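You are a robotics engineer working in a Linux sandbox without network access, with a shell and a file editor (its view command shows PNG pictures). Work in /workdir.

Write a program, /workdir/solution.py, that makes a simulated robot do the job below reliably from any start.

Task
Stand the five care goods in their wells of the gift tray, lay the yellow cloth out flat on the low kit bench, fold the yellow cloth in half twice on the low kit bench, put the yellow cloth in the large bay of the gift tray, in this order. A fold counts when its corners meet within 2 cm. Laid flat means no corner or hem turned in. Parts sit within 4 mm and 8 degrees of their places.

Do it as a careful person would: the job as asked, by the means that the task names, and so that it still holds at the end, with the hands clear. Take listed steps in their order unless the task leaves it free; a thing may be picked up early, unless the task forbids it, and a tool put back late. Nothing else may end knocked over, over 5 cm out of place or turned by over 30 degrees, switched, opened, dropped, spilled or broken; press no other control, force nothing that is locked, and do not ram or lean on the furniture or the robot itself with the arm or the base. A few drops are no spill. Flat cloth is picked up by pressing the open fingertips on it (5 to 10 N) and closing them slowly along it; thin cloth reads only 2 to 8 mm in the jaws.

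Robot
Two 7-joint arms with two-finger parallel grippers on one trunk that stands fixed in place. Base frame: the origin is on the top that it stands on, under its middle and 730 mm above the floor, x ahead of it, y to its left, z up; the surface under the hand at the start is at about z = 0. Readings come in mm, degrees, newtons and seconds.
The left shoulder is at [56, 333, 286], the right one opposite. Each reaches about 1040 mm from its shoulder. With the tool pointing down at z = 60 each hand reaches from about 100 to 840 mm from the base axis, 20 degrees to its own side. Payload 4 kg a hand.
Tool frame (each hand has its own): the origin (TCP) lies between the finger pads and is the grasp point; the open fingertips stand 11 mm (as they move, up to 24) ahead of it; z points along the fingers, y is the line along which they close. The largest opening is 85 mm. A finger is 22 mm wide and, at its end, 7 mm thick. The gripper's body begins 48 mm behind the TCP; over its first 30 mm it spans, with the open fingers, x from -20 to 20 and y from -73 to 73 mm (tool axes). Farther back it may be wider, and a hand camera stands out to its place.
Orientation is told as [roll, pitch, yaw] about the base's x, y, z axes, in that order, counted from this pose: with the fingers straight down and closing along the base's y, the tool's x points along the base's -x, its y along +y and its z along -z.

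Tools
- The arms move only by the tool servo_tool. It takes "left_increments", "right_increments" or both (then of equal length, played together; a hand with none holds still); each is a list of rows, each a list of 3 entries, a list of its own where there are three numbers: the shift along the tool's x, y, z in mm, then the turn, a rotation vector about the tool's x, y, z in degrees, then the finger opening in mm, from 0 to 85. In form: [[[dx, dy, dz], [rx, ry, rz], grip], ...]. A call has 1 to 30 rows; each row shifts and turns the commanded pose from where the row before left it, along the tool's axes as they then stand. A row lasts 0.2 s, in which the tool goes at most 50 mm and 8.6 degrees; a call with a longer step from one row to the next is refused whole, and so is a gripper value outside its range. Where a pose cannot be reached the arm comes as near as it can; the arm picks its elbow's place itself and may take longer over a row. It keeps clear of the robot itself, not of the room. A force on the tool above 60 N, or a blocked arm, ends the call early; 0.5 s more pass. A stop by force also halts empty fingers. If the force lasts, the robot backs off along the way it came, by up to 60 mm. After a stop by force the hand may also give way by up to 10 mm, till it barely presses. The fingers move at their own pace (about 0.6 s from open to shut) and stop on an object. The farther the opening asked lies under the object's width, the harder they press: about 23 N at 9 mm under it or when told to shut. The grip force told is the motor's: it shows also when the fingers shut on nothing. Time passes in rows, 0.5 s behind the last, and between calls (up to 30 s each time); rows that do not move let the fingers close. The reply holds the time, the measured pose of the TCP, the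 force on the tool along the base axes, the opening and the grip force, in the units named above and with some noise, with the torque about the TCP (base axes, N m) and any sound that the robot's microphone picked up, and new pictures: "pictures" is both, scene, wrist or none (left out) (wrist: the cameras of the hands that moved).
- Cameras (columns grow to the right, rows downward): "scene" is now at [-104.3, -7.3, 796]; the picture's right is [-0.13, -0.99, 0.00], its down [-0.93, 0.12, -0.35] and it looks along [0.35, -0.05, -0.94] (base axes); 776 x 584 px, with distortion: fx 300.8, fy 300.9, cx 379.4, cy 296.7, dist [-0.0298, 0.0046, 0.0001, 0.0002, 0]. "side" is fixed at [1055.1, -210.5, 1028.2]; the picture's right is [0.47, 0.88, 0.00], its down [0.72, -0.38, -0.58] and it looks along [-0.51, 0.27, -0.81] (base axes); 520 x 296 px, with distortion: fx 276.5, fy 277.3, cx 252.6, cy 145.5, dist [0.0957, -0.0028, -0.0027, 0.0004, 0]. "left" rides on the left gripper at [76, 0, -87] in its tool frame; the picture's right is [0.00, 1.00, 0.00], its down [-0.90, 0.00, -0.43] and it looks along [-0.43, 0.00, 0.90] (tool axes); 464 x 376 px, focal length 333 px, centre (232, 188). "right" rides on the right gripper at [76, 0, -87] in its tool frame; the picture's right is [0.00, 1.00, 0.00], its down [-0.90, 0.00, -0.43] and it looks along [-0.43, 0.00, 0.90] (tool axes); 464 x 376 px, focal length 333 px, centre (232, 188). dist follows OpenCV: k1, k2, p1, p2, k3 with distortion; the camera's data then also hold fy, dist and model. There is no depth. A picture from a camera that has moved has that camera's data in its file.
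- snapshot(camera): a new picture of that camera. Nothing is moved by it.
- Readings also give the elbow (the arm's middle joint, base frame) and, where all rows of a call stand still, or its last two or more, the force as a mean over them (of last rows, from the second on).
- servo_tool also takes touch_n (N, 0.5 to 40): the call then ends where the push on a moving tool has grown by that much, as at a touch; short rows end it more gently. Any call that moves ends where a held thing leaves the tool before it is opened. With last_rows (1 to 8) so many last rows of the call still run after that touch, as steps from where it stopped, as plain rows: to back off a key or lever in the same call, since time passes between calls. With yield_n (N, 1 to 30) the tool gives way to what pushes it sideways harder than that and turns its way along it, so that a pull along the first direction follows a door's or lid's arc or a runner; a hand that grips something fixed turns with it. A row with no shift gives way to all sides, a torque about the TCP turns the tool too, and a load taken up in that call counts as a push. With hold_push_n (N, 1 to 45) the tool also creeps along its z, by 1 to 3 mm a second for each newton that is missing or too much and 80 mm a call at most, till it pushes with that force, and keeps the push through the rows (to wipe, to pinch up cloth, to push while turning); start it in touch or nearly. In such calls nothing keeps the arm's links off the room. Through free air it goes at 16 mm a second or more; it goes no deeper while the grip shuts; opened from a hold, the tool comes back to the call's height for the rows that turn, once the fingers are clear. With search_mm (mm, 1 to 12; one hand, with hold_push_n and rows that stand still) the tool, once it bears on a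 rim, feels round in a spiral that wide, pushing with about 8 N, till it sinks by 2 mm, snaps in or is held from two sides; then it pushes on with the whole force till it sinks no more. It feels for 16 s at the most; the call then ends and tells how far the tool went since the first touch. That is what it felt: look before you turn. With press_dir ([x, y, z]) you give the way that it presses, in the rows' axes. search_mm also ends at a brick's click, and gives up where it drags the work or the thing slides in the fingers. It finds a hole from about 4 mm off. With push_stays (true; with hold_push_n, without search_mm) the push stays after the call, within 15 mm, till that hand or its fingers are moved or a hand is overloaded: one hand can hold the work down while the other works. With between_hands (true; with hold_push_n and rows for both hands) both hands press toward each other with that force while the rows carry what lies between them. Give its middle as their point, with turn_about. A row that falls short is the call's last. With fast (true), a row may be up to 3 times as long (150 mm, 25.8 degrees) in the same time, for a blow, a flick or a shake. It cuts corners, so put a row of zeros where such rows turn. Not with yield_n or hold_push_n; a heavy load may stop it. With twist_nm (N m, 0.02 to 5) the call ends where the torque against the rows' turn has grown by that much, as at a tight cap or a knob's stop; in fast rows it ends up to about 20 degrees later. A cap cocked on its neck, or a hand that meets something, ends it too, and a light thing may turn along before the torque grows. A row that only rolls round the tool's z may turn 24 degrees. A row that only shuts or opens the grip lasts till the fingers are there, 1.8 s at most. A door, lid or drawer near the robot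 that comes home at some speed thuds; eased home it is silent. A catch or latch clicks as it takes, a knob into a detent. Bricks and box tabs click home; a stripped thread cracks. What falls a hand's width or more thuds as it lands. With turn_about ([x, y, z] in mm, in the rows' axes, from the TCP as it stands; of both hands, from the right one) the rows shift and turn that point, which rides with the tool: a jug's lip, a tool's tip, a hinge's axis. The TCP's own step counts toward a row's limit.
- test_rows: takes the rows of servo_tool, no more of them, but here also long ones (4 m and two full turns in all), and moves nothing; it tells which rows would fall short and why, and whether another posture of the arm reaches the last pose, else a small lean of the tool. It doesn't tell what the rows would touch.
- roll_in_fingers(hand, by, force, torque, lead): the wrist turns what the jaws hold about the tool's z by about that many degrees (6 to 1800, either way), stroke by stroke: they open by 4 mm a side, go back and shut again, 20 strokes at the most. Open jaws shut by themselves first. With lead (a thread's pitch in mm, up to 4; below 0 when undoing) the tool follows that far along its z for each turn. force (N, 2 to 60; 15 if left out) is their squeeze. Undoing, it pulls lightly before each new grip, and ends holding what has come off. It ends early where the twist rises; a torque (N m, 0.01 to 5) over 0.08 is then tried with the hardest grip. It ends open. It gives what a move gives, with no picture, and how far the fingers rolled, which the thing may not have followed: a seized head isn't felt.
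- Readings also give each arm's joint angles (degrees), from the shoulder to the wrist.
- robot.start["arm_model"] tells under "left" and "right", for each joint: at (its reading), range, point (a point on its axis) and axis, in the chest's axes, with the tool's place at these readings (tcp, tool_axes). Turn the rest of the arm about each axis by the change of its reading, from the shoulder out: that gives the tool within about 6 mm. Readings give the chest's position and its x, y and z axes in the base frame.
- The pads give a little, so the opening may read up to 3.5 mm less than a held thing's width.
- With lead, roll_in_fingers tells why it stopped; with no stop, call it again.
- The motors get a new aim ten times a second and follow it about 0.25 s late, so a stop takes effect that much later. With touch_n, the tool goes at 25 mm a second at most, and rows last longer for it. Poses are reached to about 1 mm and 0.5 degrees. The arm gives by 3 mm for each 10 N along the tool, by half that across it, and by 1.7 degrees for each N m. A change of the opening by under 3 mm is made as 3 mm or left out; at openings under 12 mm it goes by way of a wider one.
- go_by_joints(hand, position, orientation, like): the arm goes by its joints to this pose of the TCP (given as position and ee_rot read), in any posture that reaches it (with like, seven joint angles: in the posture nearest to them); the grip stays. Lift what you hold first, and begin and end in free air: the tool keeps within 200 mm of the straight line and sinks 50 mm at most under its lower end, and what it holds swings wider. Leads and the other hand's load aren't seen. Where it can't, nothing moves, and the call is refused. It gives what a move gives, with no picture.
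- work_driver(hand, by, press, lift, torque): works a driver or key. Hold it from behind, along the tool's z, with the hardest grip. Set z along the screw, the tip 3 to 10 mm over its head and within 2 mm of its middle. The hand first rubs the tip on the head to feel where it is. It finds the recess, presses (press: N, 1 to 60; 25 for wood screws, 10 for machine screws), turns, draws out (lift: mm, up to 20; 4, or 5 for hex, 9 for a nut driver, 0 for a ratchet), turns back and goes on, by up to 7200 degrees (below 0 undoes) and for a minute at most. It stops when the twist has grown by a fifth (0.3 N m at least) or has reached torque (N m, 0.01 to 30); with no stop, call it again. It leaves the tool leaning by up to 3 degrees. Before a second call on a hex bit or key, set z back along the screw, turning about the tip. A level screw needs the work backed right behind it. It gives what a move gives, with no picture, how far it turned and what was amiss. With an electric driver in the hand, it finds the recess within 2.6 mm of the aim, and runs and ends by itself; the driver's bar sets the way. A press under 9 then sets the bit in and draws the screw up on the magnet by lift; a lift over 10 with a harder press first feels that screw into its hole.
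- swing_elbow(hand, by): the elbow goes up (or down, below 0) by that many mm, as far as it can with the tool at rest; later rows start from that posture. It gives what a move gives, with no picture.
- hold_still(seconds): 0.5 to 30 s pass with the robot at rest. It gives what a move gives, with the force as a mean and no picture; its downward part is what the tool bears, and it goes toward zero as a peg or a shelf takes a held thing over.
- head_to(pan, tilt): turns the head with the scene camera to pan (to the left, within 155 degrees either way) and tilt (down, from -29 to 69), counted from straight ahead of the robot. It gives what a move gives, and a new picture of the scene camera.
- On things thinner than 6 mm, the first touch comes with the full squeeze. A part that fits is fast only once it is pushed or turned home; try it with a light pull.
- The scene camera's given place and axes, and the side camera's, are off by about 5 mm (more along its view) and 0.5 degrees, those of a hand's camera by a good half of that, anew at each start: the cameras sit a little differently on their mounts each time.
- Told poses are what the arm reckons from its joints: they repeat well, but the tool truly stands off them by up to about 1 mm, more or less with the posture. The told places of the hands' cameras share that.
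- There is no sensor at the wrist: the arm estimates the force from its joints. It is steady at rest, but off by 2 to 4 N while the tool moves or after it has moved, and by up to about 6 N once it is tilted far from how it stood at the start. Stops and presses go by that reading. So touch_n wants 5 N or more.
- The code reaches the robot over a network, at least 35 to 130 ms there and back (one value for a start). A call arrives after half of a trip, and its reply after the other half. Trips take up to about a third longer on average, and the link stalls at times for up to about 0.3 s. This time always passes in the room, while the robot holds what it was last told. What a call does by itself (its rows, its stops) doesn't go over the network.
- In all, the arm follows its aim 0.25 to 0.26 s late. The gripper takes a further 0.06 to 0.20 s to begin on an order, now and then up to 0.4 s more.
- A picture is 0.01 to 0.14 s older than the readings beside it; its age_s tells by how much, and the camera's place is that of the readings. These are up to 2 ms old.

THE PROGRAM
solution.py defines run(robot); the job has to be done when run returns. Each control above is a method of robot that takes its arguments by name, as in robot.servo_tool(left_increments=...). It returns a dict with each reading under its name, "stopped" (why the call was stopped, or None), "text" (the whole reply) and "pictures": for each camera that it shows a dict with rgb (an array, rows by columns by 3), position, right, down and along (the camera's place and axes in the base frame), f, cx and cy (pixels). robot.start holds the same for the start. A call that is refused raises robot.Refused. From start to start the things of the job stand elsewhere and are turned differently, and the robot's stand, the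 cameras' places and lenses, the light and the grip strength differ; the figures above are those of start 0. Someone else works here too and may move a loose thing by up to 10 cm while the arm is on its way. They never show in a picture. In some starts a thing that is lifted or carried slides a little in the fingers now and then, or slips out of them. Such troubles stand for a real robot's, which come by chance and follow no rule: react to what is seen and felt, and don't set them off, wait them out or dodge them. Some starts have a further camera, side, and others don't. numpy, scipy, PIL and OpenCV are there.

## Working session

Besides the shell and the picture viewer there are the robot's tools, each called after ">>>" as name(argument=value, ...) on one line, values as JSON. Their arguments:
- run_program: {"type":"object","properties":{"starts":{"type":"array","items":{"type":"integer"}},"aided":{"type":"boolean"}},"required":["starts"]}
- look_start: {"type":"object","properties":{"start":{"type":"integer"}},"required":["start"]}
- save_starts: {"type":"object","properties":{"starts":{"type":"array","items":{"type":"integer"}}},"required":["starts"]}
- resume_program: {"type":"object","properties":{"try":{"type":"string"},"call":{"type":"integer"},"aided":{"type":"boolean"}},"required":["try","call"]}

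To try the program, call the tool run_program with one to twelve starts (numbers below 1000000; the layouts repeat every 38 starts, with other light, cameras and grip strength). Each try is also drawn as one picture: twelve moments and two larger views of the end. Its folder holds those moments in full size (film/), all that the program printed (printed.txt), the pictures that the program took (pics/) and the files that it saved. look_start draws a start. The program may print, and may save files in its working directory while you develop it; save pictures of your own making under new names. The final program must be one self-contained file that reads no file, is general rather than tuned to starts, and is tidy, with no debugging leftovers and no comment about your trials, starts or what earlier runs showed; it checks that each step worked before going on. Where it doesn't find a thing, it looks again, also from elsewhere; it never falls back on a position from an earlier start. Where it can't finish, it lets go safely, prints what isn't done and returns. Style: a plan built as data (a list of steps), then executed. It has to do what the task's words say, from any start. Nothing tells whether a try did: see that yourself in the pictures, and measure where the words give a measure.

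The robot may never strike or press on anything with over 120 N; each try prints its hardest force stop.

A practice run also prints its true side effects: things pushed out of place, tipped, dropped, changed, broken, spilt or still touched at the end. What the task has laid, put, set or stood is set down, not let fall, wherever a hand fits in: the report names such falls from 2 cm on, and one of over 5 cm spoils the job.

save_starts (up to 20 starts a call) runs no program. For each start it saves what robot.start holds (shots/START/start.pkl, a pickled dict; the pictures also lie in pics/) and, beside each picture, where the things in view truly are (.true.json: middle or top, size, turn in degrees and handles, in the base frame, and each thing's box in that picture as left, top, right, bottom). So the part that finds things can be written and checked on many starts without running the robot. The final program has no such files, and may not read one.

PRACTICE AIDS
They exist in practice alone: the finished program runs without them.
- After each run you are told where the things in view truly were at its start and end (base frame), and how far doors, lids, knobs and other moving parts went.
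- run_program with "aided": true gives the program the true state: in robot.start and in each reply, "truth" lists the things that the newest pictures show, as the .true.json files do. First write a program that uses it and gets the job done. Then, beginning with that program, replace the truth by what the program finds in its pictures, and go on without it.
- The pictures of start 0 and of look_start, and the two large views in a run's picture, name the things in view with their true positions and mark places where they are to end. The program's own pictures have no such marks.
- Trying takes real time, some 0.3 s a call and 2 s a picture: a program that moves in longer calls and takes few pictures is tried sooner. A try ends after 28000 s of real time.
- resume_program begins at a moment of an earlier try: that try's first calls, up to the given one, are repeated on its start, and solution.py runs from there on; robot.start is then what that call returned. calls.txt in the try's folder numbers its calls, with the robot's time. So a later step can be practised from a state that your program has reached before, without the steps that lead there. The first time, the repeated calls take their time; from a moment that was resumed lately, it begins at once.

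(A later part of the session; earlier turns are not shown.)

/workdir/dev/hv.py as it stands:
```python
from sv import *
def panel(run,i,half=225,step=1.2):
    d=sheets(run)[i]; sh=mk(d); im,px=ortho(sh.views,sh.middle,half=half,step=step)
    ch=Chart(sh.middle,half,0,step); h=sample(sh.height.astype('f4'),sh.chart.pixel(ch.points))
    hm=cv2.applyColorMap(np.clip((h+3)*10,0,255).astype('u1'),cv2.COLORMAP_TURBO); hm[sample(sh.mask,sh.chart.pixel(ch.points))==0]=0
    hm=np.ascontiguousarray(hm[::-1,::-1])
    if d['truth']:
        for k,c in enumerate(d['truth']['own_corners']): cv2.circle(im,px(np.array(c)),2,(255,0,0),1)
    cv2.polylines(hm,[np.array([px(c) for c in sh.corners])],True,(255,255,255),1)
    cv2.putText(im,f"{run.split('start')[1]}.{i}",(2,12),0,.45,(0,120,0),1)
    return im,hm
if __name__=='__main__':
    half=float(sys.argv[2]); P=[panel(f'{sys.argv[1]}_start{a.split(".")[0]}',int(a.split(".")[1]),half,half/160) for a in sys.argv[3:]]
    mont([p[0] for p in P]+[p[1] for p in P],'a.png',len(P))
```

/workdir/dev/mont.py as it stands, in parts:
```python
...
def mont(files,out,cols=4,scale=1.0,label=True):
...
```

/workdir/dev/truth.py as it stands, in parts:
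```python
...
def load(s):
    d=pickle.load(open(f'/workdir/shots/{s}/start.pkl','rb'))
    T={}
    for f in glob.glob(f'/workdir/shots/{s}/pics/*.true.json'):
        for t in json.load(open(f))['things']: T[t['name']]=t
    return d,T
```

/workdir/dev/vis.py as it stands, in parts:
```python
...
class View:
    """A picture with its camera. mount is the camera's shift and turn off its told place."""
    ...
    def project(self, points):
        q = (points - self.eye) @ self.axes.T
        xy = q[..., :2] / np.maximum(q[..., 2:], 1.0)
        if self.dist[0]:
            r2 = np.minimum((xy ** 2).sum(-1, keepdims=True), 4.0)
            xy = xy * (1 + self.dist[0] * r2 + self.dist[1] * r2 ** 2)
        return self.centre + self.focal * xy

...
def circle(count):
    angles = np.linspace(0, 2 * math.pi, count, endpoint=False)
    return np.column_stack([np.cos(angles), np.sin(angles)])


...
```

```bash
cd /workdir/dev; cat sheet.py xs.py x7.py x8.py starts.py mk.sh st.sh t28.py
```

```text
# ---------------------------------------------------------------- seeing the cloth

SIDE = 295.0
Tip = namedtuple('Tip', 'index point sides worth')


def left_of(v):
    return np.array([-v[1], v[0]])


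def fit_line(points):
    """A point on the line through these points, its direction (first to last) and their spread about it."""
    middle = points.mean(0)
    _, spread, axes = np.linalg.svd(points - middle, full_matrices=False)
    return middle, axes[0] * math.copysign(1, axes[0] @ (points[-1] - points[0])), spread[1] / math.sqrt(len(points))


def meeting(a, b):
    return a[0] + a[1] * ((b[0] - a[0]) @ left_of(b[1])) / (a[1] @ left_of(b[1]) + 1e-9)


def relief(views, chart, levels):
    """For each point of the chart, the height at which the grain in the pictures agrees best."""
    grains, scores = [], []
    for view in views:
        grain = np.log(view.rgb[..., :2].sum(-1) + 8)
        grain = cv2.GaussianBlur(grain, (0, 0), 0.8) - cv2.GaussianBlur(grain, (0, 0), 3)
        grains.append(grain / np.sqrt(cv2.GaussianBlur(grain * grain, (0, 0), 3) + 0.004 ** 2) * view.clear)
    for z in levels:
        laid = []
        for view, grain in zip(views, grains):
            lens = np.column_stack([np.diag([*view.focal, 0])[:, :2], [*view.centre, 1]])
            plane = np.column_stack([[0, chart.step, 0], [chart.step, 0, 0], at(chart.origin, z) - view.eye])
            laid.append(cv2.warpPerspective(grain, lens @ view.axes @ plane, chart.points.shape[:2], flags=cv2.INTER_LINEAR | cv2.WARP_INVERSE_MAP))
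        own = sum(grain * grain for grain in laid)
        scores.append(cv2.GaussianBlur(sum(laid) ** 2 - own, (0, 0), 3.5) / (cv2.GaussianBlur(own, (0, 0), 3.5) + 0.05))
    scores = np.array(scores)
    best = scores[1:-1].argmax(0) + 1
    a, b, c = (np.take_along_axis(scores, (best + k)[None], 0)[0] for k in (-1, 0, 1))
    return np.interp(best + np.clip(0.5 * (a - c) / np.minimum(a - 2 * b + c, -1e-6), -1, 1), np.arange(len(levels)), levels)


def cloth_in(view):
    """The chance of cloth at each pixel, with the pale sheen on its ridges filled in."""
    chance = view.colour('cloth')
    disc = cv2.getStructuringElement(cv2.MORPH_ELLIPSE, (11, 11))
    closed = cv2.morphologyEx(((chance > 0.4) | (view.clear == 0)).astype(np.uint8), cv2.MORPH_CLOSE, disc)
    pale = (view.tint[..., 2] > 0.1) & (view.tint[..., 1] < 0.17)
    patches = cv2.findContours((closed | pale) * view.clear, cv2.RETR_EXTERNAL, cv2.CHAIN_APPROX_NONE)[0]
    return np.maximum(chance, cv2.erode(cv2.fillPoly(0 * closed, patches, 1), np.ones((5, 5))))


class Sheet:
    """The cloth as it lies: the outline that all the pictures agree on, anticlockwise, and the tips on it."""
    STEP = 2.0

    def __init__(self, views, middle, floor=0):
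        self.views, self.floor, self.chart = views, floor, Chart(middle, 300, floor + 2, 1.25)
        yellow, shown = 1.0, False
        for view in views:
            uv = view.project(self.chart.points)
            yellow = np.minimum(yellow, np.where(view.shows(uv), sample(cloth_in(view), uv), 1))
            shown |= view.shows(uv)
        mask = cv2.morphologyEx(((yellow > 0.4) & shown).astype(np.uint8), cv2.MORPH_CLOSE, np.ones((3, 3)))
        patch = largest_patch(mask)
        self.share = 0 if patch is None else cv2.contourArea(patch) * self.chart.step ** 2 / SIDE ** 2
        if self.share < 0.04:
            return
        self.mask = cv2.fillPoly(0 * mask, [patch], 1)
        self.middle = self.chart.points[self.mask > 0].mean(0)[:2]
        self.whole = bool(shown[cv2.dilate(self.mask, np.ones((9, 9))) > 0].all())
        ring = self.chart.place(patch)
        ring = ring[::-1] if cv2.contourArea(ring.astype(np.float32), True) < 0 else ring
        ring = sum(np.roll(ring, k, 0) for k in (-1, 0, 1)) / 3
        along = np.concatenate([[0], np.cumsum(np.linalg.norm(np.diff(ring, axis=0), axis=1))])
        self.ring = np.column_stack([np.interp(np.arange(0, along[-1], self.STEP), along, c) for c in ring.T])
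        self.tips = sorted(self.find_tips(), key=lambda tip: -tip.worth)

    def stretch(self, index, start, end):
        """The outline from start to end millimetres on from one of its points."""
        steps = np.arange(0, abs(end - start) + 1, self.STEP) * math.copysign(1, end - start) + start
        return self.ring[(index + np.rint(steps / self.STEP).astype(int)) % len(self.ring)]

    def height(self):
        """The height of each point of the chart over what the cloth lies on."""
        height = relief(self.views, self.chart, self.floor + np.arange(-6, 52, 1.5))
        beside = cv2.dilate(self.mask, np.ones((31, 31))) > cv2.dilate(self.mask, np.ones((13, 13)))
        return height - np.clip(np.median(height[beside]), self.floor - 3, self.floor + 3)

    def near(self, xy, radius):
        """The part of the chart that is cloth and lies within radius of a point."""
        return (np.linalg.norm(self.chart.points[..., :2] - xy, axis=-1) < radius) & (self.mask > 0)

    def find_tips(self):
        ahead, behind = (np.roll(self.ring, k, 0) - self.ring for k in (-8, 8))
        turned = np.degrees(np.arctan2(behind[:, 1] * ahead[:, 0] - behind[:, 0] * ahead[:, 1], (ahead * behind).sum(1))) % 360
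        for index in np.flatnonzero((turned < 140) & (turned <= np.min([np.roll(turned, k) for k in range(-7, 8)], 0))):
            lines = [fit_line(self.stretch(index, sign * 5, sign * 38)) for sign in (1, -1)]
            point = meeting(*lines)
            blunt = np.linalg.norm(self.stretch(index, -10, 10) - point, axis=1).min()
            point = point if blunt < 8 else self.ring[index]
            skew, rough = abs(angle_between(lines[0][1], lines[1][1]) - 88), max(lines[0][2], lines[1][2])
            low, high = np.median(self.height[self.near(point, 22)]), np.percentile(self.height[self.near(point, 45)], 75)
            doubt = 0.07 * skew + 0.7 * rough + 0.25 * max(low, 2) + 0.1 * max(high, 2) - 4.6
            log('   tip', point, round(skew), rough, low, high, round(100 / (1 + math.exp(doubt))))
            yield Tip(index, point, [line[1] for line in lines], 1 / (1 + math.exp(doubt)))

    def corners(self):
        """The corners, anticlockwise, of the four straight lines that fit the outline best."""
        box = cv2.boxPoints(cv2.minAreaRect(self.ring.astype(np.float32))).astype(float)
        box = box[::-1] if cv2.contourArea(box.astype(np.float32), True) < 0 else box
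        lines = []
        for a, b in zip(box, np.roll(box, -1, 0)):
            along, length = unit(b - a), np.linalg.norm(b - a)
            points = self.ring[(np.abs((self.ring - (a + b) / 2) @ along) < 0.42 * length)
                               & ((self.ring - (a + b) / 2) @ left_of(along) < (self.middle - (a + b) / 2) @ left_of(along))]
            lines.append(fit_line(points) if len(points) > 5 else (a, along))
        return np.array([meeting(lines[k - 1], lines[k]) for k in range(4)])

    def flaw(self, corner):
        """How high the cloth stands near a corner."""
        near = self.near(corner, 60) & (cv2.erode(self.mask, np.ones((5, 5))) > 0)
        return np.percentile(self.height[near], 90) if near.any() else 99

    def misfit(self, length, width):
        """How far the outline is from a rectangle of this size, in millimetres."""
        sides = np.linalg.norm(self.corners - np.roll(self.corners, -1, 0), axis=1)
        sizes = min(np.abs(sides - np.tile(size, 2)).max() for size in ((length, width), (width, length)))
        missing = max(np.linalg.norm(self.ring - corner, axis=1).min() for corner in self.corners)
        quad = self.corners.astype(np.float32)
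        astray = max(abs(cv2.pointPolygonTest(quad, tuple(point), True)) for point in self.ring[::3])
        return sizes, missing, astray

class Stub:
    heap=None
    class top:
        inset=staticmethod(lambda p: np.full(np.shape(p)[:-1],999.))
    def __init__(s,arms): s.arms=arms; s.mount=np.zeros(6)
    def solids(s): return [Solid(np.array([322,371,13.]),rpy(0,0,45)@DOWN,(210,286,26))]
    look=Bench.look; view=Bench.view
def resumed(robot):
    arms=Arms(robot); f=Folder(arms,Stub(arms)); f.centre=np.array([390.,-50]); 
    for h in HANDS: arms.grip[h]=min(85,arms.width(h))
    return arms,f
def stage(arms,tag,pics='scene',hands=HANDS):
    arms.play({h:[[[0,0,0],[0,0,0],arms.grip[h]]] for h in hands},pictures=pics)
    C=np.array(truth(arms)['own_corners']); 
    log('>',tag,str(C.astype(int).tolist()).replace(' ',''),truth(arms)['lies_open'],[arms.width(h) for h in hands]); return C
def dist(C,a,b): return round(float(np.linalg.norm(C[a]-C[b])))
def spread(C): return np.sort(np.linalg.norm(C[:,None]-C,axis=-1),axis=1).max(0).round()[[1,3]].tolist()
def ccw(C):
    C=C[:,:2]; m=C.mean(0); return C[np.argsort([heading(c-m) for c in C])]
def stretch(f,a,b,by=15,force=7):
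    arms=f.arms; line=unit(a-b); best=None
    for order in ((a,b),(b,a)):
        for fl in itertools.product((0,90,180,270),repeat=2):
            poses={h:(at(p+30*unit((a+b)/2-p),40),rpy(0,0,heading(line)+k)) for h,p,k in zip(HANDS,order,fl)}
            w=min(min(arms.ease(h,*poses[h]) for h in HANDS),arms.apart(*poses.values()))
            if not best or w>best[0]: best=w,poses
    poses=best[1]
    for h in HANDS:
        here=arms.pose(h)[0]; arms.go({h:[(at(here,max(here[2],135)),),(at(poses[h][0],110),poses[h][1],22),(poses[h][0],)]})
    f.touch(HANDS)
    arms.go({h:[(None,),(arms.pose(h)[0]+at(by*unit(poses[h][0][:2]-(a+b)/2),0),)] for h in HANDS},step=3,hold_push_n=force)
    show(arms,'stretched')
    arms.go({h:[raised(arms.pose(h),15),raised(arms.pose(h),110)] for h in HANDS},step=25)
ROUNDS=10; WATCH=False
V2=(6,50,14,3); V3=(18,64,8); FLAT=('pat','spread')
def run(robot):
    global V2,V3,WATCH,FLAT
    arms=Arms(robot); k=[2,25,10,36,4,11,12,37,8,7,27,35].index(which(arms))
    V2=[(6,50,14,3),(6,62,14,3),(12,62,9,4),(10,74,12,4)][k%4]; V3=[(22,72,8),(18,64,8),(15,58,12)][k%3]; FLAT=(('pat','spread'),('spread','pat'))[k//2%2]; log('V',V2,V3,FLAT)
    bench=Bench(arms); bench.survey(); f=Folder(arms,bench); out=[]
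    steps=(f.lay_flat,f.fold_once,f.fold_again,f.pack); i=0
    while i<4 and arms.now['clock']<520:
        step=steps[i]; WATCH=i>1
        ok=step(); log('STEP',step.__name__,ok,arms.now['clock'],_traced.n)
        C=np.array(truth(arms)['own_corners']); D=np.sort(np.linalg.norm(C[:,None]-C,axis=-1),axis=1)
        out.append(round(D[:,1 if step==f.fold_once else 3].max()) if i else ok)
        i=i+1 if ok else 0
    print(i,out)
def diag2(arms,f):
    C=stage(arms,'f1')[:,:2]
    import pickle
    f.where=C.mean(0)-[0,70]; f.sheet=f.see(350); f.crease=way(270)
    middles = (f.sheet.corners + np.roll(f.sheet.corners, 1, 0)) / 2
    loose, crease = (middles[pick(middles @ f.crease)] for pick in (np.argmin, np.argmax))
    hold, spot = second_fold(loose, crease), Spot(f.centre)
    plan=f.plan(hold,spot)[1]; carry,pinches,pick,lift,lay=plan; an=dict.fromkeys(HANDS,0)
    f.pinch(plan,an,hold,18); stage(arms,'z40','wrist')
    for z in (100,140,185):
        arms.go(carry.paths([pick._replace(z=z)]),step=15); stage(arms,f'z{z}','wrist')
    arms.go(carry.paths(lay[:1]),step=15); stage(arms,'start','both')
    for s in lay[1:]:
        arms.go(carry.paths([s]),step=15); stage(arms,f'lay{s.z:.0f}','wrist')
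    f.let_go(plan,an,False); log(spread(stage(arms,'end'))); f.see(290)
def square(arms,f):
    C=stage(arms,'flat'); log(dist(C,0,2),dist(C,1,3))
    for k in range(2):
        stretch(f,C[1,:2],C[3,:2]); C=stage(arms,'stretched'); log(dist(C,0,2),dist(C,1,3),[dist(C,k,k-1) for k in range(4)])
    f.where=C.mean(0)[:2]; f.sheet=f.see(); f.fold_once(); log(spread(stage(arms,'end')))
def run(robot):
    arms,f=resumed(robot)
    (diag2 if arms.now['clock']>160 else square)(arms,f)

STARTS={(648, 372): 0, (692, 358): 1, (676, 375): 2, (650, 428): 3, (648, 393): 4, (671, 348): 5, (636, 311): 6, (640, 371): 7, (688, 380): 8, (674, 349): 9, (671, 370): 10, (626, 427): 11, (653, 378): 12, (627, 419): 13, (623, 375): 14, (614, 405): 15, (676, 390): 16, (634, 384): 17, (571, 375): 18, (615, 465): 19, (610, 325): 20, (663, 376): 21, (647, 413): 22, (673, 385): 23, (656, 394): 24, (647, 441): 25, (642, 397): 26, (635, 387): 27, (587, 429): 28, (633, 369): 29, (667, 394): 30, (642, 335): 31, (650, 436): 32, (654, 421): 33, (619, 377): 34, (638, 370): 35, (676, 370): 36, (644, 404): 37}
def which(arms):
    c=np.array(truth(arms)['centre'][:2]); return STARTS[min(STARTS,key=lambda k:np.linalg.norm(c-k))]
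#!/bin/bash
cd /workdir/dev; cat base.py dbg.py vis.py find.py goods.py sheet.py cloth.py "$@" > ../solution.py; python3 -m py_compile ../solution.py
#!/bin/bash
# stage summary: st.sh RUN starts...
r=$1; shift
for s in "$@"; do echo "== $s $(grep '^V' /workdir/runs/${r}_start$s/log.txt)"; sed -n '/STEP lay/,$p' /workdir/runs/${r}_start$s/log.txt | grep "^>\|STEP\|plan \[\|MISSED\|plan 0" | sed 's/, /,/g' | cut -c1-130; done
# fold-2 / transfer summary from logs, in the frame of the fold
import sys,re,ast,glob,numpy as np
from sv import way,heading
def C(l): return np.array(ast.literal_eval(re.search(r'\[\[.*?\]\]',l.replace(' ','')).group(0)),float)
def sp(c,n=3): return int(round(np.linalg.norm(c[:,None,:n]-c[:,:n],axis=-1).max()))
f=lambda a:'/'.join(str(int(round(x))) for x in a)
for run in [r for n in sys.argv[2:] for r in sorted(glob.glob(f'/workdir/runs/{n}_start*'))]:
    T=open(run+'/log.txt').read(); V=(re.findall(r'^V (.*)',T,re.M) or [''])[0].replace(' ','').replace("'",'')
    for m in re.finditer(r'STEP fold_once True',T):
        c1=C([l for l in T[:m.start()].split('\n') if l.startswith('SHEET')][-1].split('(')[1])
        A,_,B=T[m.end():].partition('STEP fold_again'); B=B.split('STEP')[0]
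        try:
            pick,ang,fw=map(float,re.findall(r"  plan \[.*\] (\S+) (\S+) (\S+)",A)[0]); H=C(re.findall(r'HOLD 1 (.*)',A)[0])
            s={l.split()[1]:l for l in A.split('\n') if l.startswith('>')}; c2=C([l for l in A.split('\n') if l.startswith('SHEET')][-1].split('(')[1])
        except Exception: continue
        out=np.sign((H[0]-H[1])@way(pick)); fr=(c1[:,:2]-H.mean(0))@way(pick+fw)
        o=sorted(range(4),key=lambda k:(fr[k]<0,(-1 if fr[k]>0 else 1)*c1[k,2]))  # bottom to top after the fold
        u,v=-way(ang+fw),out*way(ang); a=c2[o,:2]@u; b=c2[o,:2]@v; l1=np.abs(fr[o]); b1=(c1[o,:2]-H.mean(0))@way(pick)*out
        if '2' in sys.argv[1]: print(run.split('/')[-1][1:].replace('_start','.'),V.split(')')[0][1:],'f1 len',f(l1-147),'lat',f(b1-b1.max()),'w',s['up'].split(']] ')[1][4:].replace(' ','') if 'up' in s else '','hang',f(C(s['up'])[o,2].min()-C(s['up'])[o,2]) if 'up' in s else '','end len',f(a-a.max()),'lat',f(b-b.max()),'=',sp(c2))
        if '3' in sys.argv[1] and '> shut' in B:
            print(run.split('/')[-1][1:].replace('_start','.'),V.split(')')[1][1:],sp(c2),*[f"{l.split()[1]} {sp(C(l))}({sp(C(l),2)})"+(l.split()[-1] if l.split()[1] in('shut','up') else '') for l in B.split('\n') if l.startswith('>')])
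```

```bash
cd /workdir/dev; cat goods.py
```

```text
# ---------------------------------------------------------------- choosing grips

# Heights on each thing's axis at which it is gripped, and how far the fingertips may reach past that point.
GRIPS = {'tin': ((20,), (6, 9)), 'bottle': ((38, 47), (14, 9, 5)), 'dauber': ((42,), (14, 9, 5)),
         'stick': ((29,), (10, 6, 2.5)), 'block': ((20,), (9, 5, 2.5))}
FOUND = 0.24
Move = namedtuple('Move', 'merit name pick opening thickness goal place')


@functools.cache
def hand_balls(opening, held):
    """The hand as balls (x, y, z, radius) in the tool frame, with the fingertips as far ahead as they come."""
    tip = tip_length(held)
    balls = [[x, side * (opening / 2 + y), tip - 2 - back, 2]
             for back, thick in ((0, 7), (8, 7), (16, 7.5), (26, 12), (38, 17))
             for y in (2, thick - 2) for x in (-9, 0, 9) for side in (1, -1)]
    balls += [[0, side * (opening / 2 + 12), tip - 54, 14] for side in (1, -1)]
    balls += [[0, y, -68, 20] for y in (-53, -27, 0, 27, 53)] + [[-30, 0, -100, 24]]
    balls += [[78, y, -100, 22] for y in (-25, 0, 25)] + [[0, 0, z, 48] for z in range(-125, -330, -40)]
    return np.array(balls)


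def clearance(balls, poses, solids):
    """For each pose, the least gap between the balls and the solids or the bench top."""
    p, R = (np.array(part) for part in zip(*poses))
    points = p[:, None] + balls[:, :3] @ R.transpose(0, 2, 1)
    gaps = points[..., 2] + 1.5
    low, high = points.min((0, 1)) - 60, points.max((0, 1)) + 60
    for solid in solids:
        size = np.linalg.norm(solid.half)
        if (solid.p + size > low).all() and (solid.p - size < high).all():
            gaps = np.minimum(gaps, solid.distance(points))
    return (gaps - balls[:, 3]).min(1)


def lean_of(R):
    return math.degrees(math.acos(np.clip(-R[2, 2], -1, 1)))


def plumb(R):
    """The nearest orientation with the fingers straight down."""
    return turn(unit(cross(R[:, 2], -UP)) * lean_of(R)) @ R


def relative(frame_pose, pose):
    return frame_pose[1].T @ (pose[0] - frame_pose[0]), frame_pose[1].T @ pose[1]


def compose(frame_pose, pose):
    return frame_pose[0] + frame_pose[1] @ pose[0], frame_pose[1] @ pose[1]


def raised(pose, by):
    return pose[0] + UP * by, pose[1]


def backed(pose, by):
    return pose[0] - by * pose[1][:, 2], pose[1]


class Bench:
    """What is known of the bench and the things on it, and the looking that keeps it up to date."""

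    def __init__(self, arms):
        self.arms, self.mount = arms, np.zeros(6)
        self.top = self.tray = self.board = self.heap = None
        self.goods = {}

    def view(self):
        """The left camera's picture from the last move."""
        view = View(self.arms.now['pictures']['left'], self.mount, (*self.arms.pose('left'), self.arms.width('left')))
        view.raw = self.arms.now['pictures']['left'], (*self.arms.pose('left'), self.arms.width('left'))  #DBG
        return view

    def look(self, target, distance, slant, bearings):
        """Pictures of target from several sides; at bearing 0 the camera stands beyond it."""
        views, target = [], np.asarray(target, float)
        self.arms.straighten('left')
        azimuth = heading(target - self.arms.shoulder['left'])
        if self.arms.now['left_joint angles'][6] * self.arms.posture('left', target, rpy(0, 0, azimuth + 180 + bearings[0])).roll < 0:
            bearings = bearings[::-1]
        for bearing in bearings:
            poses = []
            for nearer, less, turned in itertools.product((1, 0.85, 0.7), (0, 10, 20), (1, 0.7, 1.3)):
                R = rpy(0, 25.5 - slant + less, azimuth + 180 + bearing * turned)
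                poses.append((target - R @ (nearer * distance * np.array([-0.43, 0, 0.903]) + [76, 0, -87]), R))
            pose = max(poses, key=lambda pose: min(self.arms.ease('left', *pose), 3))
            p, R = self.arms.pose('left')
            self.arms.go({'left': [(at(p, max(p[2], 135)),), (*pose, 85), (None,)]}, pictures='wrist')
            if 'left' in self.arms.now['pictures']:
                views.append(self.view())
        return views

    def others(self, without):
        return [Solid(*pose, GOODS[name].size, GOODS[name].round) for name, pose in self.goods.items() if name != without]

    def solids(self, without=None):
        solids = TRAY.solids(*self.tray) + [s for s in (self.board, self.heap) if s]
        if self.board:
            solids.append(Solid(at(self.board.p, 14), self.board.R, (32, 32, 10)))
        return solids + self.others(without)

    def well(self, name):
        return compose(self.tray, (np.array([Tray.WELLS[name][0], Tray.ROW, Tray.SEAT + GOODS[name].height / 2]), np.eye(3)))

    def seated(self, name):
        if name not in self.goods:
            return False
        p, R = relative(self.well(name), self.goods[name])
        return np.linalg.norm(p[:2]) < 3 and abs(p[2]) < 4.5 and R[2, 2] > 0.995

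    def survey(self):
        """Finds the bench and the tray, and sets the left camera's mount right by the tray's edges."""
        scene = View(self.arms.robot.start['pictures']['scene'])
        self.arms.go({'right': [(self.arms.shoulder['right'] + [280, 20, -20],)]})
        for pan in (20, -20, 50):
            self.top = find_bench(scene)
            p = find_tray([scene], self.top, self.top.p, 560, 4)[1]
            high = self.look(p + at(130 * unit((p - self.arms.shoulder['left'])[:2]), 0), 580, 3, (-80, 80))
            _, p, R = find_tray(high, self.top, p, 60, 2.5)
            views = self.look(p + R @ [0, -85, 20], 275, 20, (-125, -45, 45, 125))
            self.mount[:] = 0
            p, R, support = fit_edges(TRAY, p, R, views + high, (10, 10, 0.7, 0.1, 0.1, 3), (14, 8, 4, 3, 2, 1.5, 1.5), self.mount)
            log('tray', p, heading(R[:, 0]), support, self.mount)
            if support > 0.55:
                self.tray = p, R
                self.board = find_board(high, p, 450, 3)
                self.note_heap(high, p, 520)
                return True
            self.arms.now = self.arms.robot.head_to(pan=pan, tilt=62)
            scene = View(self.arms.now['pictures']['scene'])
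        return False

    def note_heap(self, views, middle, half):
        chart = Chart(middle, half, 12, 3)
        patch = largest_patch((chart.paint(views, lambda v: v.colour('cloth'))[0] > 0.4) & (self.top.inset(chart.points) > -20))
        if patch is not None and cv2.contourArea(patch) * chart.step ** 2 > 4000:
            self.heap = Heap(chart, cv2.fillPoly(np.zeros(chart.points.shape[:2], np.uint8), [patch], 1))

    def follow_tray(self, views):
        """Brings the tray's pose up to date, with what stands in it."""
        inside = {name: relative(self.tray, pose) for name, pose in self.goods.items() if self.seated(name)}
        freedom = (2, 2, 0.01, 0.01, 0.01, 0.6)
        p, R, support = fit_edges(TRAY, *self.tray, views, freedom, (3, 2, 1.5))
        if support < 0.4:
            _, p, R = find_tray(views, self.top, self.tray[0], 140, 2.5)
            p, R, support = fit_edges(TRAY, p + UP * self.tray[0][2], R, views, (5, 5, 0.01, 0.01, 0.01, 3), (8, 4, 3, 2, 1.5))
        log('follow', p - self.tray[0], support)
        if support >= 0.4:
            self.tray = p, R
            self.goods.update({name: compose(self.tray, pose) for name, pose in inside.items()})
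        return support >= 0.4

    def note(self, name, views, middle, radius):
        """Looks for one of the goods, in its well and within radius of middle."""
        fit, well = (0.0,), self.well(name)
        if np.linalg.norm((well[0] - middle)[:2]) < radius + 10:
            fit = refine(GOODS[name], *well, views, (1, 1, 2, 3, 3, 2), above=Tray.INSERT + 1)
        if fit[0] < 1.4 * FOUND:
            fit = max(fit, locate(name, views, middle, radius), key=lambda fit: fit[0])
        quality, p, R = (*fit, None, None)[:3]
        log('note', name, radius, round(quality, 2), *err(self, name, p, R))
        if quality < FOUND or self.top.inset(p) < -15:
            return False
        self.goods[name] = p, R
        return True

    def note_wells(self):
        """Checks what stands in the wells."""
        views = self.look(self.well('dauber')[0], 260, 30, (-100, 60))
        self.follow_tray(views)
        for name, (p, _) in list(self.goods.items()):
            if np.linalg.norm((p - self.well(name)[0])[:2]) < 20 and not self.note(name, views, self.well(name)[0], 60):
                del self.goods[name]

    def inspect(self, target):
        """A close look round a place, for all the loose goods near it."""
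        views = self.look(at(target, 20), 285, 32, (-115, 0, 115))
        for name in GOODS:
            if name not in self.goods:
                self.note(name, views, target, 160)
            elif not self.seated(name) and np.linalg.norm((self.goods[name][0] - target)[:2]) < 100:
                p = self.goods.pop(name)[0]
                self.note(name, views, p, 15) or self.note(name, views, p, 150)

    def search(self, first=None):
        """Looks over the bench, place by place, until all the goods are found."""
        middle = self.board.p if self.board else self.tray[0]
        places = [middle] + [middle + at(200 * d, 0) for d in circle(6)] + [self.tray[0] + self.tray[1] @ [x, -280, 0] for x in (120, -120)]
        for place in ([] if first is None else [first]) + [p for p in places if self.top.inset(p) > 0]:
            if len(self.goods) == len(GOODS):
                break
            views = self.look(at(place, 15), 430, 24, (-120, -40, 40, 120))
            if place is middle:
                self.board = find_board(views, middle, 200, 2) or self.board
            for name in GOODS:
                if name not in self.goods:
                    self.note(name, views, place, 250)


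class Packer:
    """Stands the goods in their wells with the left hand."""

    def __init__(self, arms, bench):
        self.arms, self.bench = arms, bench
        self.misses = dict.fromkeys(GOODS, 0)

    def holds(self, name):
        """Ways to hold a thing: merit, the tool's pose in the thing's frame, the thickness between the jaws, the side."""
        shape, (p, R) = GOODS[name], self.bench.goods[name]
        slants = (0, 15, 30) if R[2, 2] > 0.85 else (0, 15, 30, 45, 55, 65, 90)
        sides = range(0, 360, 15 if shape.round else 90)
        for height, depth, slant, sign, side in itertools.product(*GRIPS[name], slants, (1, -1), sides):
            L = turn([0, 0, side]) @ turn([0, sign * slant, 0]) @ DOWN
            lean = lean_of(R @ L)
            if lean < 56 and (slant or sign > 0) and (slant < 45 or abs((R @ L)[2, 1]) < 0.3):
                thickness = shape.size[0 if side % 180 else 1]
                merit = 0.2 * depth - 0.05 * slant - 0.04 * lean - 0.002 * max(slant - 45, 0) ** 2 - 6 * abs((R @ L)[2, 1]) * (slant > 30)
                yield merit, (UP * (height - shape.height / 2) + (depth - tip_length(thickness)) * L[:, 2], L), thickness, side

    def goals(self, name, side):
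        """Where a thing may be set down, as (kind, merit, poses): its well, or the free bench for a new grip."""
        shape, bench = GOODS[name], self.bench
        p, R = bench.well(name)
        column = np.vstack([p + UP * z + 0.6 * shape.hull @ R.T for z in (0, 20)])
        if all(solid.distance(column).min() > 0 for solid in bench.others(name)):
            yield 'well', 14, [(p, R @ turn([0, 0, yaw])) for yaw in range(0, 360, 15 if shape.round else 180)]
        spots = [bench.tray[0] + bench.tray[1] @ [x, y, 0] for y in (-245, -320) for x in (130, 40, -50)]
        spots = [s for s in spots if bench.top.inset(s) > 80 and min(o.distance(at(s, 8)[None])[0] for o in bench.solids(name)) > 75]
        yaws = [turn([0, 0, yaw]) for yaw in range(0, 360, 30)]
        yield 'stand', 6 if bench.goods[name][1][2, 2] < 0.95 else -12, [(at(s, shape.height / 2), Z) for s in spots for Z in yaws]
        if bench.goods[name][1][2, 2] < 0.5:
            lying = [Z @ turn([0, 90 * way_up, 0]) @ turn([0, 0, -side]) for Z in yaws for way_up in (1, -1)]
            yield 'lay', -3, [(at(s, -(shape.hull @ Q[2]).min()), Q) for s in spots[:2] for Q in lying]

    def best_move(self, name):
        shape, solids = GOODS[name], self.bench.solids(name)
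        p, R = self.bench.goods[name]
        if shape.round:
            R = turn([0, 0, heading(R[:, 2])]) @ turn([0, lean_of(-R), 0])
            self.bench.goods[name] = p, R
        picks = []
        for thickness, holds in itertools.groupby(sorted(self.holds(name), key=lambda h: h[2]), key=lambda h: h[2]):
            holds = [(h, compose((p, R), h[1])) for h in holds]
            holds = [(h, pose, min(self.arms.ease('left', *pose), self.arms.ease('left', *backed(pose, 70)))) for h, pose in holds]
            holds = [hold for hold in holds if hold[2] > 0]
            for play in (11, 7, 4) if holds else ():
                balls = hand_balls(thickness + 2 * play, thickness)
                gaps = np.minimum(*(clearance(balls, [backed(hold[1], by) for hold in holds], solids) for by in (0, 20)))
                picks += [(h[0] + 0.6 * min(gap, 8) + 4 * min(gap - 2, 0) + 0.3 * play + 0.06 * min(ease, 20), h, pose, thickness + 2 * play)
                          for (h, pose, ease), gap in zip(holds, gaps) if gap > -1.5]
        best, tried = None, set()
        for merit, (_, hold, thickness, side), pose, opening in sorted(picks, key=lambda pick: -pick[0]):
            kind = (round(hold[0][2]), round(hold[1][2, 2], 2), round(hold[1][2, 0], 2), 0 if shape.round else side)
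            if kind in tried or (best and merit + 18 < best.merit):
                continue
            tried.add(kind)
            for goal, bonus, targets in self.goals(name, side):
                tools = [compose(target, hold) for target in targets]
                tools = [(tool, min(self.arms.ease('left', *tool), self.arms.ease('left', *raised(tool, 60)))) for tool in tools]
                tools = [(tool, ease) for tool, ease in tools if ease > 0 and lean_of(tool[1]) < (35 if goal == 'well' else 70)]
                gaps = clearance(hand_balls(thickness + 4, thickness), [tool for tool, _ in tools], solids) if tools else []
                for (tool, ease), gap in zip(tools, gaps):
                    worth = merit + bonus + 0.7 * min(gap, 4) + 0.04 * min(ease, 30)
                    if gap > 0.3 and (not best or worth > best.merit):
                        best = Move(worth, name, pose, opening, thickness, goal, tool)
        return best

    def grasp(self, move):
        """Takes hold of the thing, if a last look finds it and its neighbours where they were."""
        arms, bench, shape = self.arms, self.bench, GOODS[move.name]
        hover = backed(move.pick, 70)
        arms.go({'left': [(at(hover[0], max(hover[0][2], 135)), hover[1], 85), hover, (None,)]}, pictures='wrist')
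        if arms.now['stopped']:
            return False
        p, R = bench.goods[move.name]
        q, _, support = fit_edges(shape, p, R, [bench.view()], (2, 2, 0.5, 1, 1, 2), (4, 3, 2, 1.5))
        log('hover', round(support, 2), q - p)
        if support < 0.3 or np.linalg.norm(q - p) > 3:
            return False
        arms.go({'left': [(None, None, move.opening), (None,), backed(move.pick, 50)]}, step=20)
        stopped = arms.go({'left': [move.pick]}, step=5, touch_n=12)
        if stopped and np.linalg.norm(arms.pose('left')[0] - move.pick[0]) > 2.5:
            show(arms, 'blocked', ['left'])
            return self.withdraw(move.opening)
        arms.go({'left': [(None, None, 0), (None,)]})
        show(arms, 'closed', ['left'])
        return abs(arms.width('left') - move.thickness + 2) < 7 or self.withdraw(move.opening)

    def withdraw(self, opening):
        self.arms.go({'left': [(None, None, opening), (None,)]})
        pose = self.arms.pose('left')
        self.arms.go({'left': [backed(pose, 12), (*backed(pose, 24), opening + 6), backed(pose, 70)]}, step=12)
        return False

    def carry(self, move, held, to):
        """Carries the thing over the others, with room for it to slide down in the fingers."""
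        arms = self.arms
        shape, solids, start = GOODS[move.name], self.bench.solids(move.name), arms.pose('left')
        load = held[0] + shape.hull @ held[1].T
        load = np.vstack([load, load + [0, 0, 22]])
        balls = np.vstack([hand_balls(move.thickness, move.thickness), np.column_stack([load, np.zeros(len(load))])])
        for lift in range(20, 200, 10):
            level = max(start[0][2] + lift, to[0][2])
            stops = [(at(start[0], level), start[1]), (at(to[0], level), to[1])]
            if min(arms.ease('left', *pose, passing=True) for pose in arms.trace('left', stops)) < 4:
                stops[1:1] = [(p, plumb(R)) for p, R in stops]
            if clearance(balls, arms.trace('left', stops), solids).min() > 8:
                break
        log('carry', lift, len(stops))
        if not arms.go({'left': [raised(start, 10)]}, step=10):
            arms.go({'left': stops + [to, (None,)]}, step=28, angle=7, pictures='wrist')
        if self.holding(move) and not arms.reached('left', to):
            log('SHORT')
            arms.go_by_joints('left', *raised(to, 110))
            arms.go({'left': [to, (None,)]}, step=28, pictures='wrist')

    def holding(self, move):
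        return self.arms.width('left') > min(move.thickness - 8, 12)

    def sense_hold(self, move, held):
        """The thing's pose in the fingers, from the picture of the last move."""
        shape, view, tool = GOODS[move.name], self.bench.view(), self.arms.pose('left')
        view.eye, view.axes = tool[1].T @ (view.eye - tool[0]), view.axes @ tool[1]
        sag = unit(-tool[1][2] * [1, 0, 1])
        slid = [(held[0] + down * sag + aside * cross(sag, [0, 1, 0]), turn([0, pitch, 0]) @ held[1])
                for down in range(0, 45, 6) for aside in (-10, -5, 0, 5, 10) for pitch in (-9, 0, 9)]
        order = np.argsort(-colour_match(shape, *map(np.array, zip(*slid)), [view], -999))
        guesses = [(held, 1.25, 4, 1)] + [(slid[i], 1, 9, 3) for i in order[:60]]
        fits = []
        for pose, trust, reach, play in guesses:
            p, R, support = fit_edges(shape, *pose, [view], (play, 0.3, play, 0.3, play, 0.3), (reach, 4, 3, 2, 1.5), above=-999)
            tilt = np.linalg.norm(turn_of(R @ held[1].T))
            fits.append((trust * support * colour_match(shape, p[None], R[None], [view], -999)[0] ** 0.3 / (1 + tilt / 100), p, R))
        quality, p, R = max(fits, key=lambda fit: fit[0])
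        t = truth(self.arms, NAMES[move.name])
        log('held', int(100 * quality), int(100 * fits[0][0]), p - held[0], turn_of(R @ held[1].T), 'true', relative(tool, (np.array(t['centre']), np.eye(3)))[0] - held[0] if t else '', t['tilt'] if t else '')
        dump(self.arms, move, held, self.bench.mount, t)
        return (p, R) if quality > 0.22 else held

    def set_down(self, move, held, target):
        """Lowers the thing onto its place, feeling for the well where it meets the rim."""
        arms = self.arms
        R = target[1] @ held[1].T
        tool = target[0] - R @ held[0], R
        arms.go({'left': [raised(tool, 30), (None,), (None,)]}, step=10)
        arms.go({'left': [raised(tool, -8)]}, step=3, touch_n=6)
        show(arms, 'down', ['left']); log('  over', arms.pose('left')[0] - tool[0])
        if move.goal == 'well' and 5 < arms.pose('left')[0][2] - tool[0][2] < 17 and self.holding(move):
            still = [[[0, 0, 0], [0, 0, 0], arms.grip['left']]] * 3
            arms.play({'left': still}, hold_push_n=8, search_mm=4, press_dir=(-R[2]).tolist())
            log('  search', arms.pose('left')[0] - tool[0], arms.now['text'].splitlines()[-1][:200])
        return arms.pose('left')[0][2] - tool[0][2] < 5

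    def shift(self, move):
        """Takes one thing to its well or to a place for a new grip."""
        arms, bench, name = self.arms, self.bench, move.name
        log('MOVE', name, move.goal, round(move.merit, 1), move.pick[0], 'lean', round(lean_of(move.pick[1])), round(lean_of(move.place[1])), move.opening)
        if not self.grasp(move):
            return False
        p, R = bench.goods.pop(name)
        planned = relative(move.pick, (p, R))
        held = relative(arms.pose('left'), (p, R))[0] * [1, 0, 1], planned[1]
        target = compose(move.place, planned)
        on_tray, landed = relative(bench.tray, target), False
        self.carry(move, held, raised(move.place, 45))
        for attempt in range(3):
            if self.holding(move) and (attempt or 'left' not in arms.now['pictures']):
                arms.go({'left': [raised(arms.pose('left'), 30), (None,)]}, step=15, pictures='wrist')
            if not self.holding(move):
                show(arms, 'lost', ['left'])
                return self.withdraw(85)
            if move.goal == 'well':
                bench.follow_tray([bench.view()])
                target = compose(bench.tray, on_tray)
            held = self.sense_hold(move, held)
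            landed = self.set_down(move, held, target)
            if landed:
                break
        self.withdraw(arms.width('left') + 6)
        bench.goods[name] = target
        return landed

    def fill_wells(self):
        bench, last = self.bench, None
        for _ in range(22):
            bench.search(last)
            waiting = [name for name in bench.goods if not bench.seated(name)]
            moves = [move for move in map(self.best_move, waiting) if move]
            if not moves:
                break
            name = max(moves, key=lambda move: move.merit - 5 * self.misses[move.name]).name
            last = bench.goods[name][0]
            bench.inspect(last)
            move = name in bench.goods and self.best_move(name)
            if not move or not self.shift(move):
                self.misses[name] += 1
            last = self.arms.pose('left')[0]
            if move and move.goal == 'well':
                bench.note_wells()
        return all(bench.seated(name) for name in GOODS)
```

```bash
cd /workdir/dev; export OMP_NUM_THREADS=1 OPENBLAS_NUM_THREADS=1
python3 t28.py 2 022 023; python3 t28.py 3 022 023
```

```text
22.0 14,50,9,4 f1 len -3/1/-3/2 lat -2/-2/-9/0 w [3.6,3.2] hang -12/0/-3/-4 end len -16/-1/-1/0 lat 0/-2/-9/-1 = 18
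22.1 14,36,9,4 f1 len -1/3/-4/0 lat -7/-8/-1/0 w [2.1,2.3] hang -38/-2/0/-36 end len -42/-4/0/-34 lat -2/-55/-64/0 = 76
22.14 14,50,9,4 f1 len 1/6/-7/3 lat -1/-7/-6/0 w [3.6,2.1] hang -17/0/-2/-4 end len -21/0/-3/-5 lat 0/-18/-13/-4 = 28
22.17 30,50,9,8 f1 len 1/2/-1/3 lat -1/-1/-3/0 w [3.7,2.4] hang -1/0/-1/-16 end len -9/-5/0/-8 lat -5/-6/-16/0 = 18
22.20 30,50,9,8 f1 len 0/2/3/0 lat 0/0/-1/-4 w [3.5,3.5] hang -11/0/-3/0 end len -13/-4/0/0 lat -36/-44/0/-4 = 44
22.22 14,36,9,4 f1 len 1/1/3/-1 lat 0/-2/-5/-3 w [2.0,2.3] hang -37/-2/0/-42 end len -49/-42/0/-41 lat 0/-97/-81/-12 = 97
22.30 6,50,14,3 f1 len -2/2/0/0 lat -3/-3/0/-2 w [3.7,2.2] hang -12/-2/-7/0 end len -13/-1/-5/0 lat -8/-10/0/-5 = 13
22.5 14,36,9,4 f1 len 2/1/1/-4 lat 0/-2/-2/0 w [2.0,2.4] hang -42/-5/0/-46 end len -52/-7/0/-46 lat 0/-95/-122/-6 = 133
22.6 6,50,14,3 f1 len 3/1/3/-3 lat 0/-2/-3/-3 w [4.3,2.5] hang -1/0/-2/-11 end len -9/-1/0/-5 lat -8/-10/0/-2 = 12
22.9 14,50,9,4 f1 len 4/-4/4/-2 lat 0/-4/-2/0 w [4.4,2.9] hang -6/-3/0/-13 end len -9/-3/0/-10 lat -3/-13/-4/0 = 15
23.10 12,62,9,4 f1 len -4/0/-1/1 lat 0/-3/0/-1 w [3.2,6.5] hang -18/0/-10/-12 end len -20/0/-8/-9 lat -3/-16/0/-1 = 24
23.11 6,62,14,3 f1 len 6/3/1/-2 lat 0/-11/-5/-3 w [2.3,2.3] hang -15/-4/0/-16 end len -21/-7/0/-15 lat 0/-23/-16/-2 = 27
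23.12 12,62,9,4 f1 len -4/2/-3/2 lat 0/-2/-9/-4 w [11.5,5.5] hang -24/0/-20/-18 end len -25/0/-20/-16 lat -3/-18/-5/0 = 29
23.2 6,50,14,3 f1 len -2/0/2/-1 lat -2/-6/0/-1 w [3.7,4.1] hang -7/0/-18/-2 end len -10/-3/-15/0 lat -7/-11/0/-11 = 19
23.25 6,62,14,3 f1 len -2/2/1/1 lat -8/-8/-2/0 w [3.3,3.0] hang -18/0/-1/-13 end len -22/-1/0/-9 lat -5/-14/-11/0 = 23
23.27 12,62,9,4 f1 len -2/2/0/1 lat -4/-4/0/-1 w [2.8,2.4] hang -18/0/-13/-3 end len -20/0/-8/-2 lat -2/-13/0/-7 = 23
23.36 10,74,12,4 f1 len -2/2/-5/1 lat 0/-3/-8/-3 w [3.2,2.4] hang -18/0/-18/-17 end len -24/0/-15/-14 lat 0/-14/-8/-1 = 28
23.37 10,74,12,4 f1 len 0/2/-4/1 lat 0/-3/-10/-5 w [3.1,5.7] hang -18/0/-18/-18 end len -24/0/-16/-16 lat 0/-11/-13/-5 = 26
23.4 6,50,14,3 f1 len -2/1/0/0 lat -2/-4/0/-2 w [2.4,2.4] hang -14/0/-6/-2 end len -17/0/-3/-1 lat -2/-4/-1/0 = 17
23.7 6,62,14,3 f1 len 3/-1/4/-4 lat 0/-6/-7/-3 w [2.8,2.4] hang -11/-11/0/-17 end len -18/-15/0/-14 lat 0/-7/-14/-4 = 23
23.8 6,50,14,3 f1 len -12/0/-4/2 lat -4/-5/-7/0 w [4.4,2.9] hang -19/0/-2/-3 end len -27/-1/0/0 lat -14/-7/-9/0 = 30
22.0 22,76,8 18 shut 29(15)[5.6] z40 29(14) up 30(27)[5.2] laid 31(16)
22.14 28,40,9 28 shut 22(20)[2.1] z40 53(25) up 294(133)[2.1] laid 329(328)
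22.17 18,64,8 18 shut 12(7)[2.4] z40 47(13) up 246(62)[2.4] laid 103(102)
22.30 28,40,9 13 shut 10(9)[1.9] z40 38(10) up 302(164)[1.9] laid 371(370)
22.6 22,76,8 12 shut 22(11)[4.0] z40 23(12) up 24(22)[4.0] laid 25(23)
22.9 18,64,8 15 shut 28(14)[4.0] z40 28(15) up 30(22)[3.6] laid 29(13)
23.10 15,58,12 24 shut 15(14)[3.6] z40 37(15) up 244(66)[3.2] laid 139(138) free 152(152) spread 161(161) pat 161(161)
23.11 15,58,12 27 shut 14(14)[3.6] z40 15(14) up 14(14)[3.6] laid 14(11) free 18(15) pat 21(21) spread 22(22)
23.12 22,72,8 29 shut 10(3)[3.7] z40 47(9) up 207(41)[3.7] laid 114(113) free 119(119) spread 122(122) pat 123(123)
23.25 18,64,8 23 shut 24(14)[3.7] z40 58(23) up 228(58)[3.7] laid 162(160) free 163(163) pat 168(168) spread 175(175)
23.27 18,64,8 23 shut 18(11)[2.4] z40 54(23) up 207(37)[2.4] laid 176(175) free 179(179) spread 187(186) pat 187(186)
23.36 22,72,8 28 shut 20(11)[3.5] z40 53(19) up 225(44)[3.2] laid 212(212) free 211(210) spread 221(221) pat 221(220)
23.4 18,64,8 17 shut 36(6)[5.3] z40 47(17) up 49(36)[2.9] laid 48(21) free 32(28) pat 25(25) spread 23(23)
23.7 22,72,8 23 shut 26(7)[3.2] z40 27(8) up 27(17)[3.2] laid 27(8) free 19(7) pat 11(11) spread 11(11)
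23.8 15,58,12 30 shut 40(34)[3.2] z40 42(25) up 33(29)[3.2] laid 88(82) free 81(80) pat 78(78) spread 82(82)
```

```bash
cd /workdir/dev; cat sv.py mont.py t24.py; ls ../runs/023_start4 ../runs/023_start4/pics | head -120 | tr '\n' ' '
```

```text
import sys,glob,pickle,re,ast; sys.path.insert(0,'/workdir/dev')
exec(open('/workdir/solution.py').read())
from mont import mont
def log(*a): pass
def sheets(run):
    out=[]
    with open(f'/workdir/runs/{run}/sheets.pkl','rb') as f:
        while True:
            try: out.append(pickle.load(f))
            except EOFError: return out
def mk(d): return Sheet([View(p,d['mount'],t) for p,t in d['views']],d['where'],d.get('floor',0))
def ortho(views,mid,half=230,step=1.8,z=2):
    ch=Chart(mid,half,z,step); im=np.zeros(ch.points.shape[:2]+(3,),'f4')
    for v in views[::-1]:
        uv=v.project(ch.points); k=v.shows(uv); im[k]=sample(v.rgb,uv)[k]
    im=np.ascontiguousarray(im[::-1,::-1,::-1]).astype('u1'); n=len(im)-1
    return im,lambda xy:tuple((n-ch.pixel(xy)).round().astype(int).tolist())
def holds(run):
    out=[];cur=None
    for l in open(f'/workdir/runs/{run}/log.txt'):
        if l.startswith('  SEE'): out.append(None)
        if l.startswith(' HOLD'): cur=l
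        if l.startswith('  plan') and 'None' not in l and cur and out: out[-1]=ast.literal_eval(re.search(r'\[\[.*\]\]',cur).group(0)); cur=None
    return out
def draw(run,step=1.8,sel=None):
    ims=[]; H=holds(run)
    for i,d in enumerate(sheets(run)):
        if sel and i not in sel: continue
        s=mk(d); im,px=ortho(s.views,s.middle if s.share>.04 else d['where'],step=step)
        if d['truth']:
            for k,c in enumerate(d['truth']['own_corners']): cv2.putText(im,str(k),tuple(np.add(px(np.array(c)),(-4,4)).tolist()),0,.4,(255,0,0),1)
        for p in (H[i] if i<len(H) and H[i] else []): cv2.circle(im,px(np.array(p)),4,(0,0,255),1)
        cv2.putText(im,f"{run.split('start')[1]}.{i} {s.share:.2f}",(2,12),0,.45,(0,120,0),1); ims.append(im)
    return ims
if __name__=='__main__':
    from multiprocessing import Pool
    runs=[f'{sys.argv[1]}_start{s}' for s in sys.argv[2:]]
    R=Pool(2).map(draw,runs)
    mont([i for r in R for i in r],'/workdir/dev/a.png',7)
import cv2,sys,numpy as np,glob,os
def mont(files,out,cols=4,scale=1.0,label=True):
    ims=[]
    for f in files:
        im=cv2.imread(f) if isinstance(f,str) else f
        if scale!=1: im=cv2.resize(im,None,fx=scale,fy=scale,interpolation=cv2.INTER_CUBIC if scale>1 else cv2.INTER_AREA)
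        if label and isinstance(f,str): cv2.putText(im,os.path.basename(f)[:-4],(3,14),0,0.5,(0,255,0),1)
        ims.append(im)
    H=max(i.shape[0] for i in ims);W=max(i.shape[1] for i in ims)
    rows=(len(ims)+cols-1)//cols
    M=np.zeros((rows*H,min(cols,len(ims))*W,3),np.uint8)
    for k,i in enumerate(ims): M[k//cols*H:k//cols*H+i.shape[0],k%cols*W:k%cols*W+i.shape[1]]=i
    cv2.imwrite(out,M)
if __name__=='__main__':
    mont(sys.argv[4:],sys.argv[1],int(sys.argv[2]),float(sys.argv[3]))
from hv import *
from multiprocessing import Pool
def nflat(run): 
    n=0
    for l in open(f'/workdir/runs/{run}/log.txt'):
        n+=l.startswith('  SEE')
        if l.startswith('STEP lay'): return n
def job(a):
    run,k=a; i=nflat(run)-1+k; S=sheets(run)
    if i>=len(S): return np.zeros((241,241,3),'u1')
    d=S[i]; sh=mk(d); half=(210,170,120,130)[k]; im,px=ortho(sh.views[1:2],sh.middle,half=half,step=half/120,z=sh.floor+2)
    for j,c in enumerate(d['truth']['own_corners']): cv2.circle(im,px(np.array(c)),2,(255,0,0),1); cv2.putText(im,str(j),tuple(np.add(px(np.array(c)),(3,3)).tolist()),0,.35,(255,0,0),1)
    cv2.putText(im,run.split('start')[1],(2,12),0,.45,(0,120,0),1); return im
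if __name__=='__main__':
    runs=[f'{sys.argv[1]}_start{s}' for s in sys.argv[3:]]
    mont(Pool(2).map(job,[(r,int(k)) for k in sys.argv[2] for r in runs]),'a.png',len(runs))
../runs/023_start4: calls.txt close.pkl film film.png log.txt pics printed.txt sheets.pkl solution.py trace.txt  ../runs/023_start4/pics: 000_left.json 000_left.png 000_right.json 000_right.png 000_scene.json 000_scene.png 000_side.json 000_side.png 002_left.json 002_left.png 004_left.json 004_left.png 005_left.json 005_left.png 007_left.json 007_left.png 008_left.json 008_left.png 010_left.json 010_left.png 013_left.json 013_left.png 014_left.json 014_left.png 016_left.json 016_left.png 025_left.json 025_left.png 026_left.json 026_left.png 028_left.json 028_left.png 040_left.json 040_left.png 042_left.json 042_left.png 043_left.json 043_left.png 064_left.json 064_left.png 065_left.json 065_left.png 066_left.json 066_left.png 075_left.json 075_left.png 077_left.json 077_left.png 078_left.json 078_left.png 095_left.json 095_left.png 096_left.json 096_left.png 097_left.json 097_left.png 106_left.json 106_left.png 106_right.json 106_right.png 108_left.json 108_left.png 108_right.json 108_right.png 110_left.json 110_left.png 110_right.json 110_right.png 113_left.json 113_left.png 113_right.json 113_right.png 118_left.json 118_left.png 119_left.json 119_left.png 120_left.json 120_left.png 122_left.json 122_left.png 123_left.json 123_left.png 124_left.json 124_left.png 131_left.json 131_left.png 133_left.json 133_left.png 136_left.json 136_left.png 138_left.json 138_left.png 141_left.json 141_left.png 145_left.json 145_left.png 151_left.json 151_left.png 154_left.json 154_left.png 156_left.json 156_left.png 157_left.json 157_left.png 
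```

```bash
cd /workdir/dev; export OMP_NUM_THREADS=1 OPENBLAS_NUM_THREADS=1; cat > t29.py <<'E'
from sv import *
ims=[]
for s in sys.argv[2:]:
    d=pickle.load(open(f'/workdir/runs/{sys.argv[1]}_start{s}/close.pkl','rb'))
    C=np.array(d['truth']['own_corners'])
    for p,t in d['views']:
        v=View(p,d['mount'],t); uv=v.project(C); m=uv.mean(0).astype(int); k=2
        im=cv2.getRectSubPix(np.ascontiguousarray(p['rgb'][...,::-1]),(130,130),tuple(map(float,m))); im=cv2.resize(im,None,fx=k,fy=k,interpolation=cv2.INTER_CUBIC)
        for j,u in enumerate(uv): cv2.circle(im,tuple(((u-m+65)*k).astype(int).tolist()),2,[(255,0,0),(0,160,0),(0,0,255),(0,0,0)][int(np.argsort(np.argsort(C[:,2]))[j])],-1)
        cv2.putText(im,s+' z'+str(np.sort(C[:,2]).round().astype(int).tolist()),(2,12),0,.4,(0,120,0),1); ims.append(im)
mont(ims,'a.png',6)
E
python3 t29.py 023 4 7 11 25 10 8
```

```text
(no output)
```

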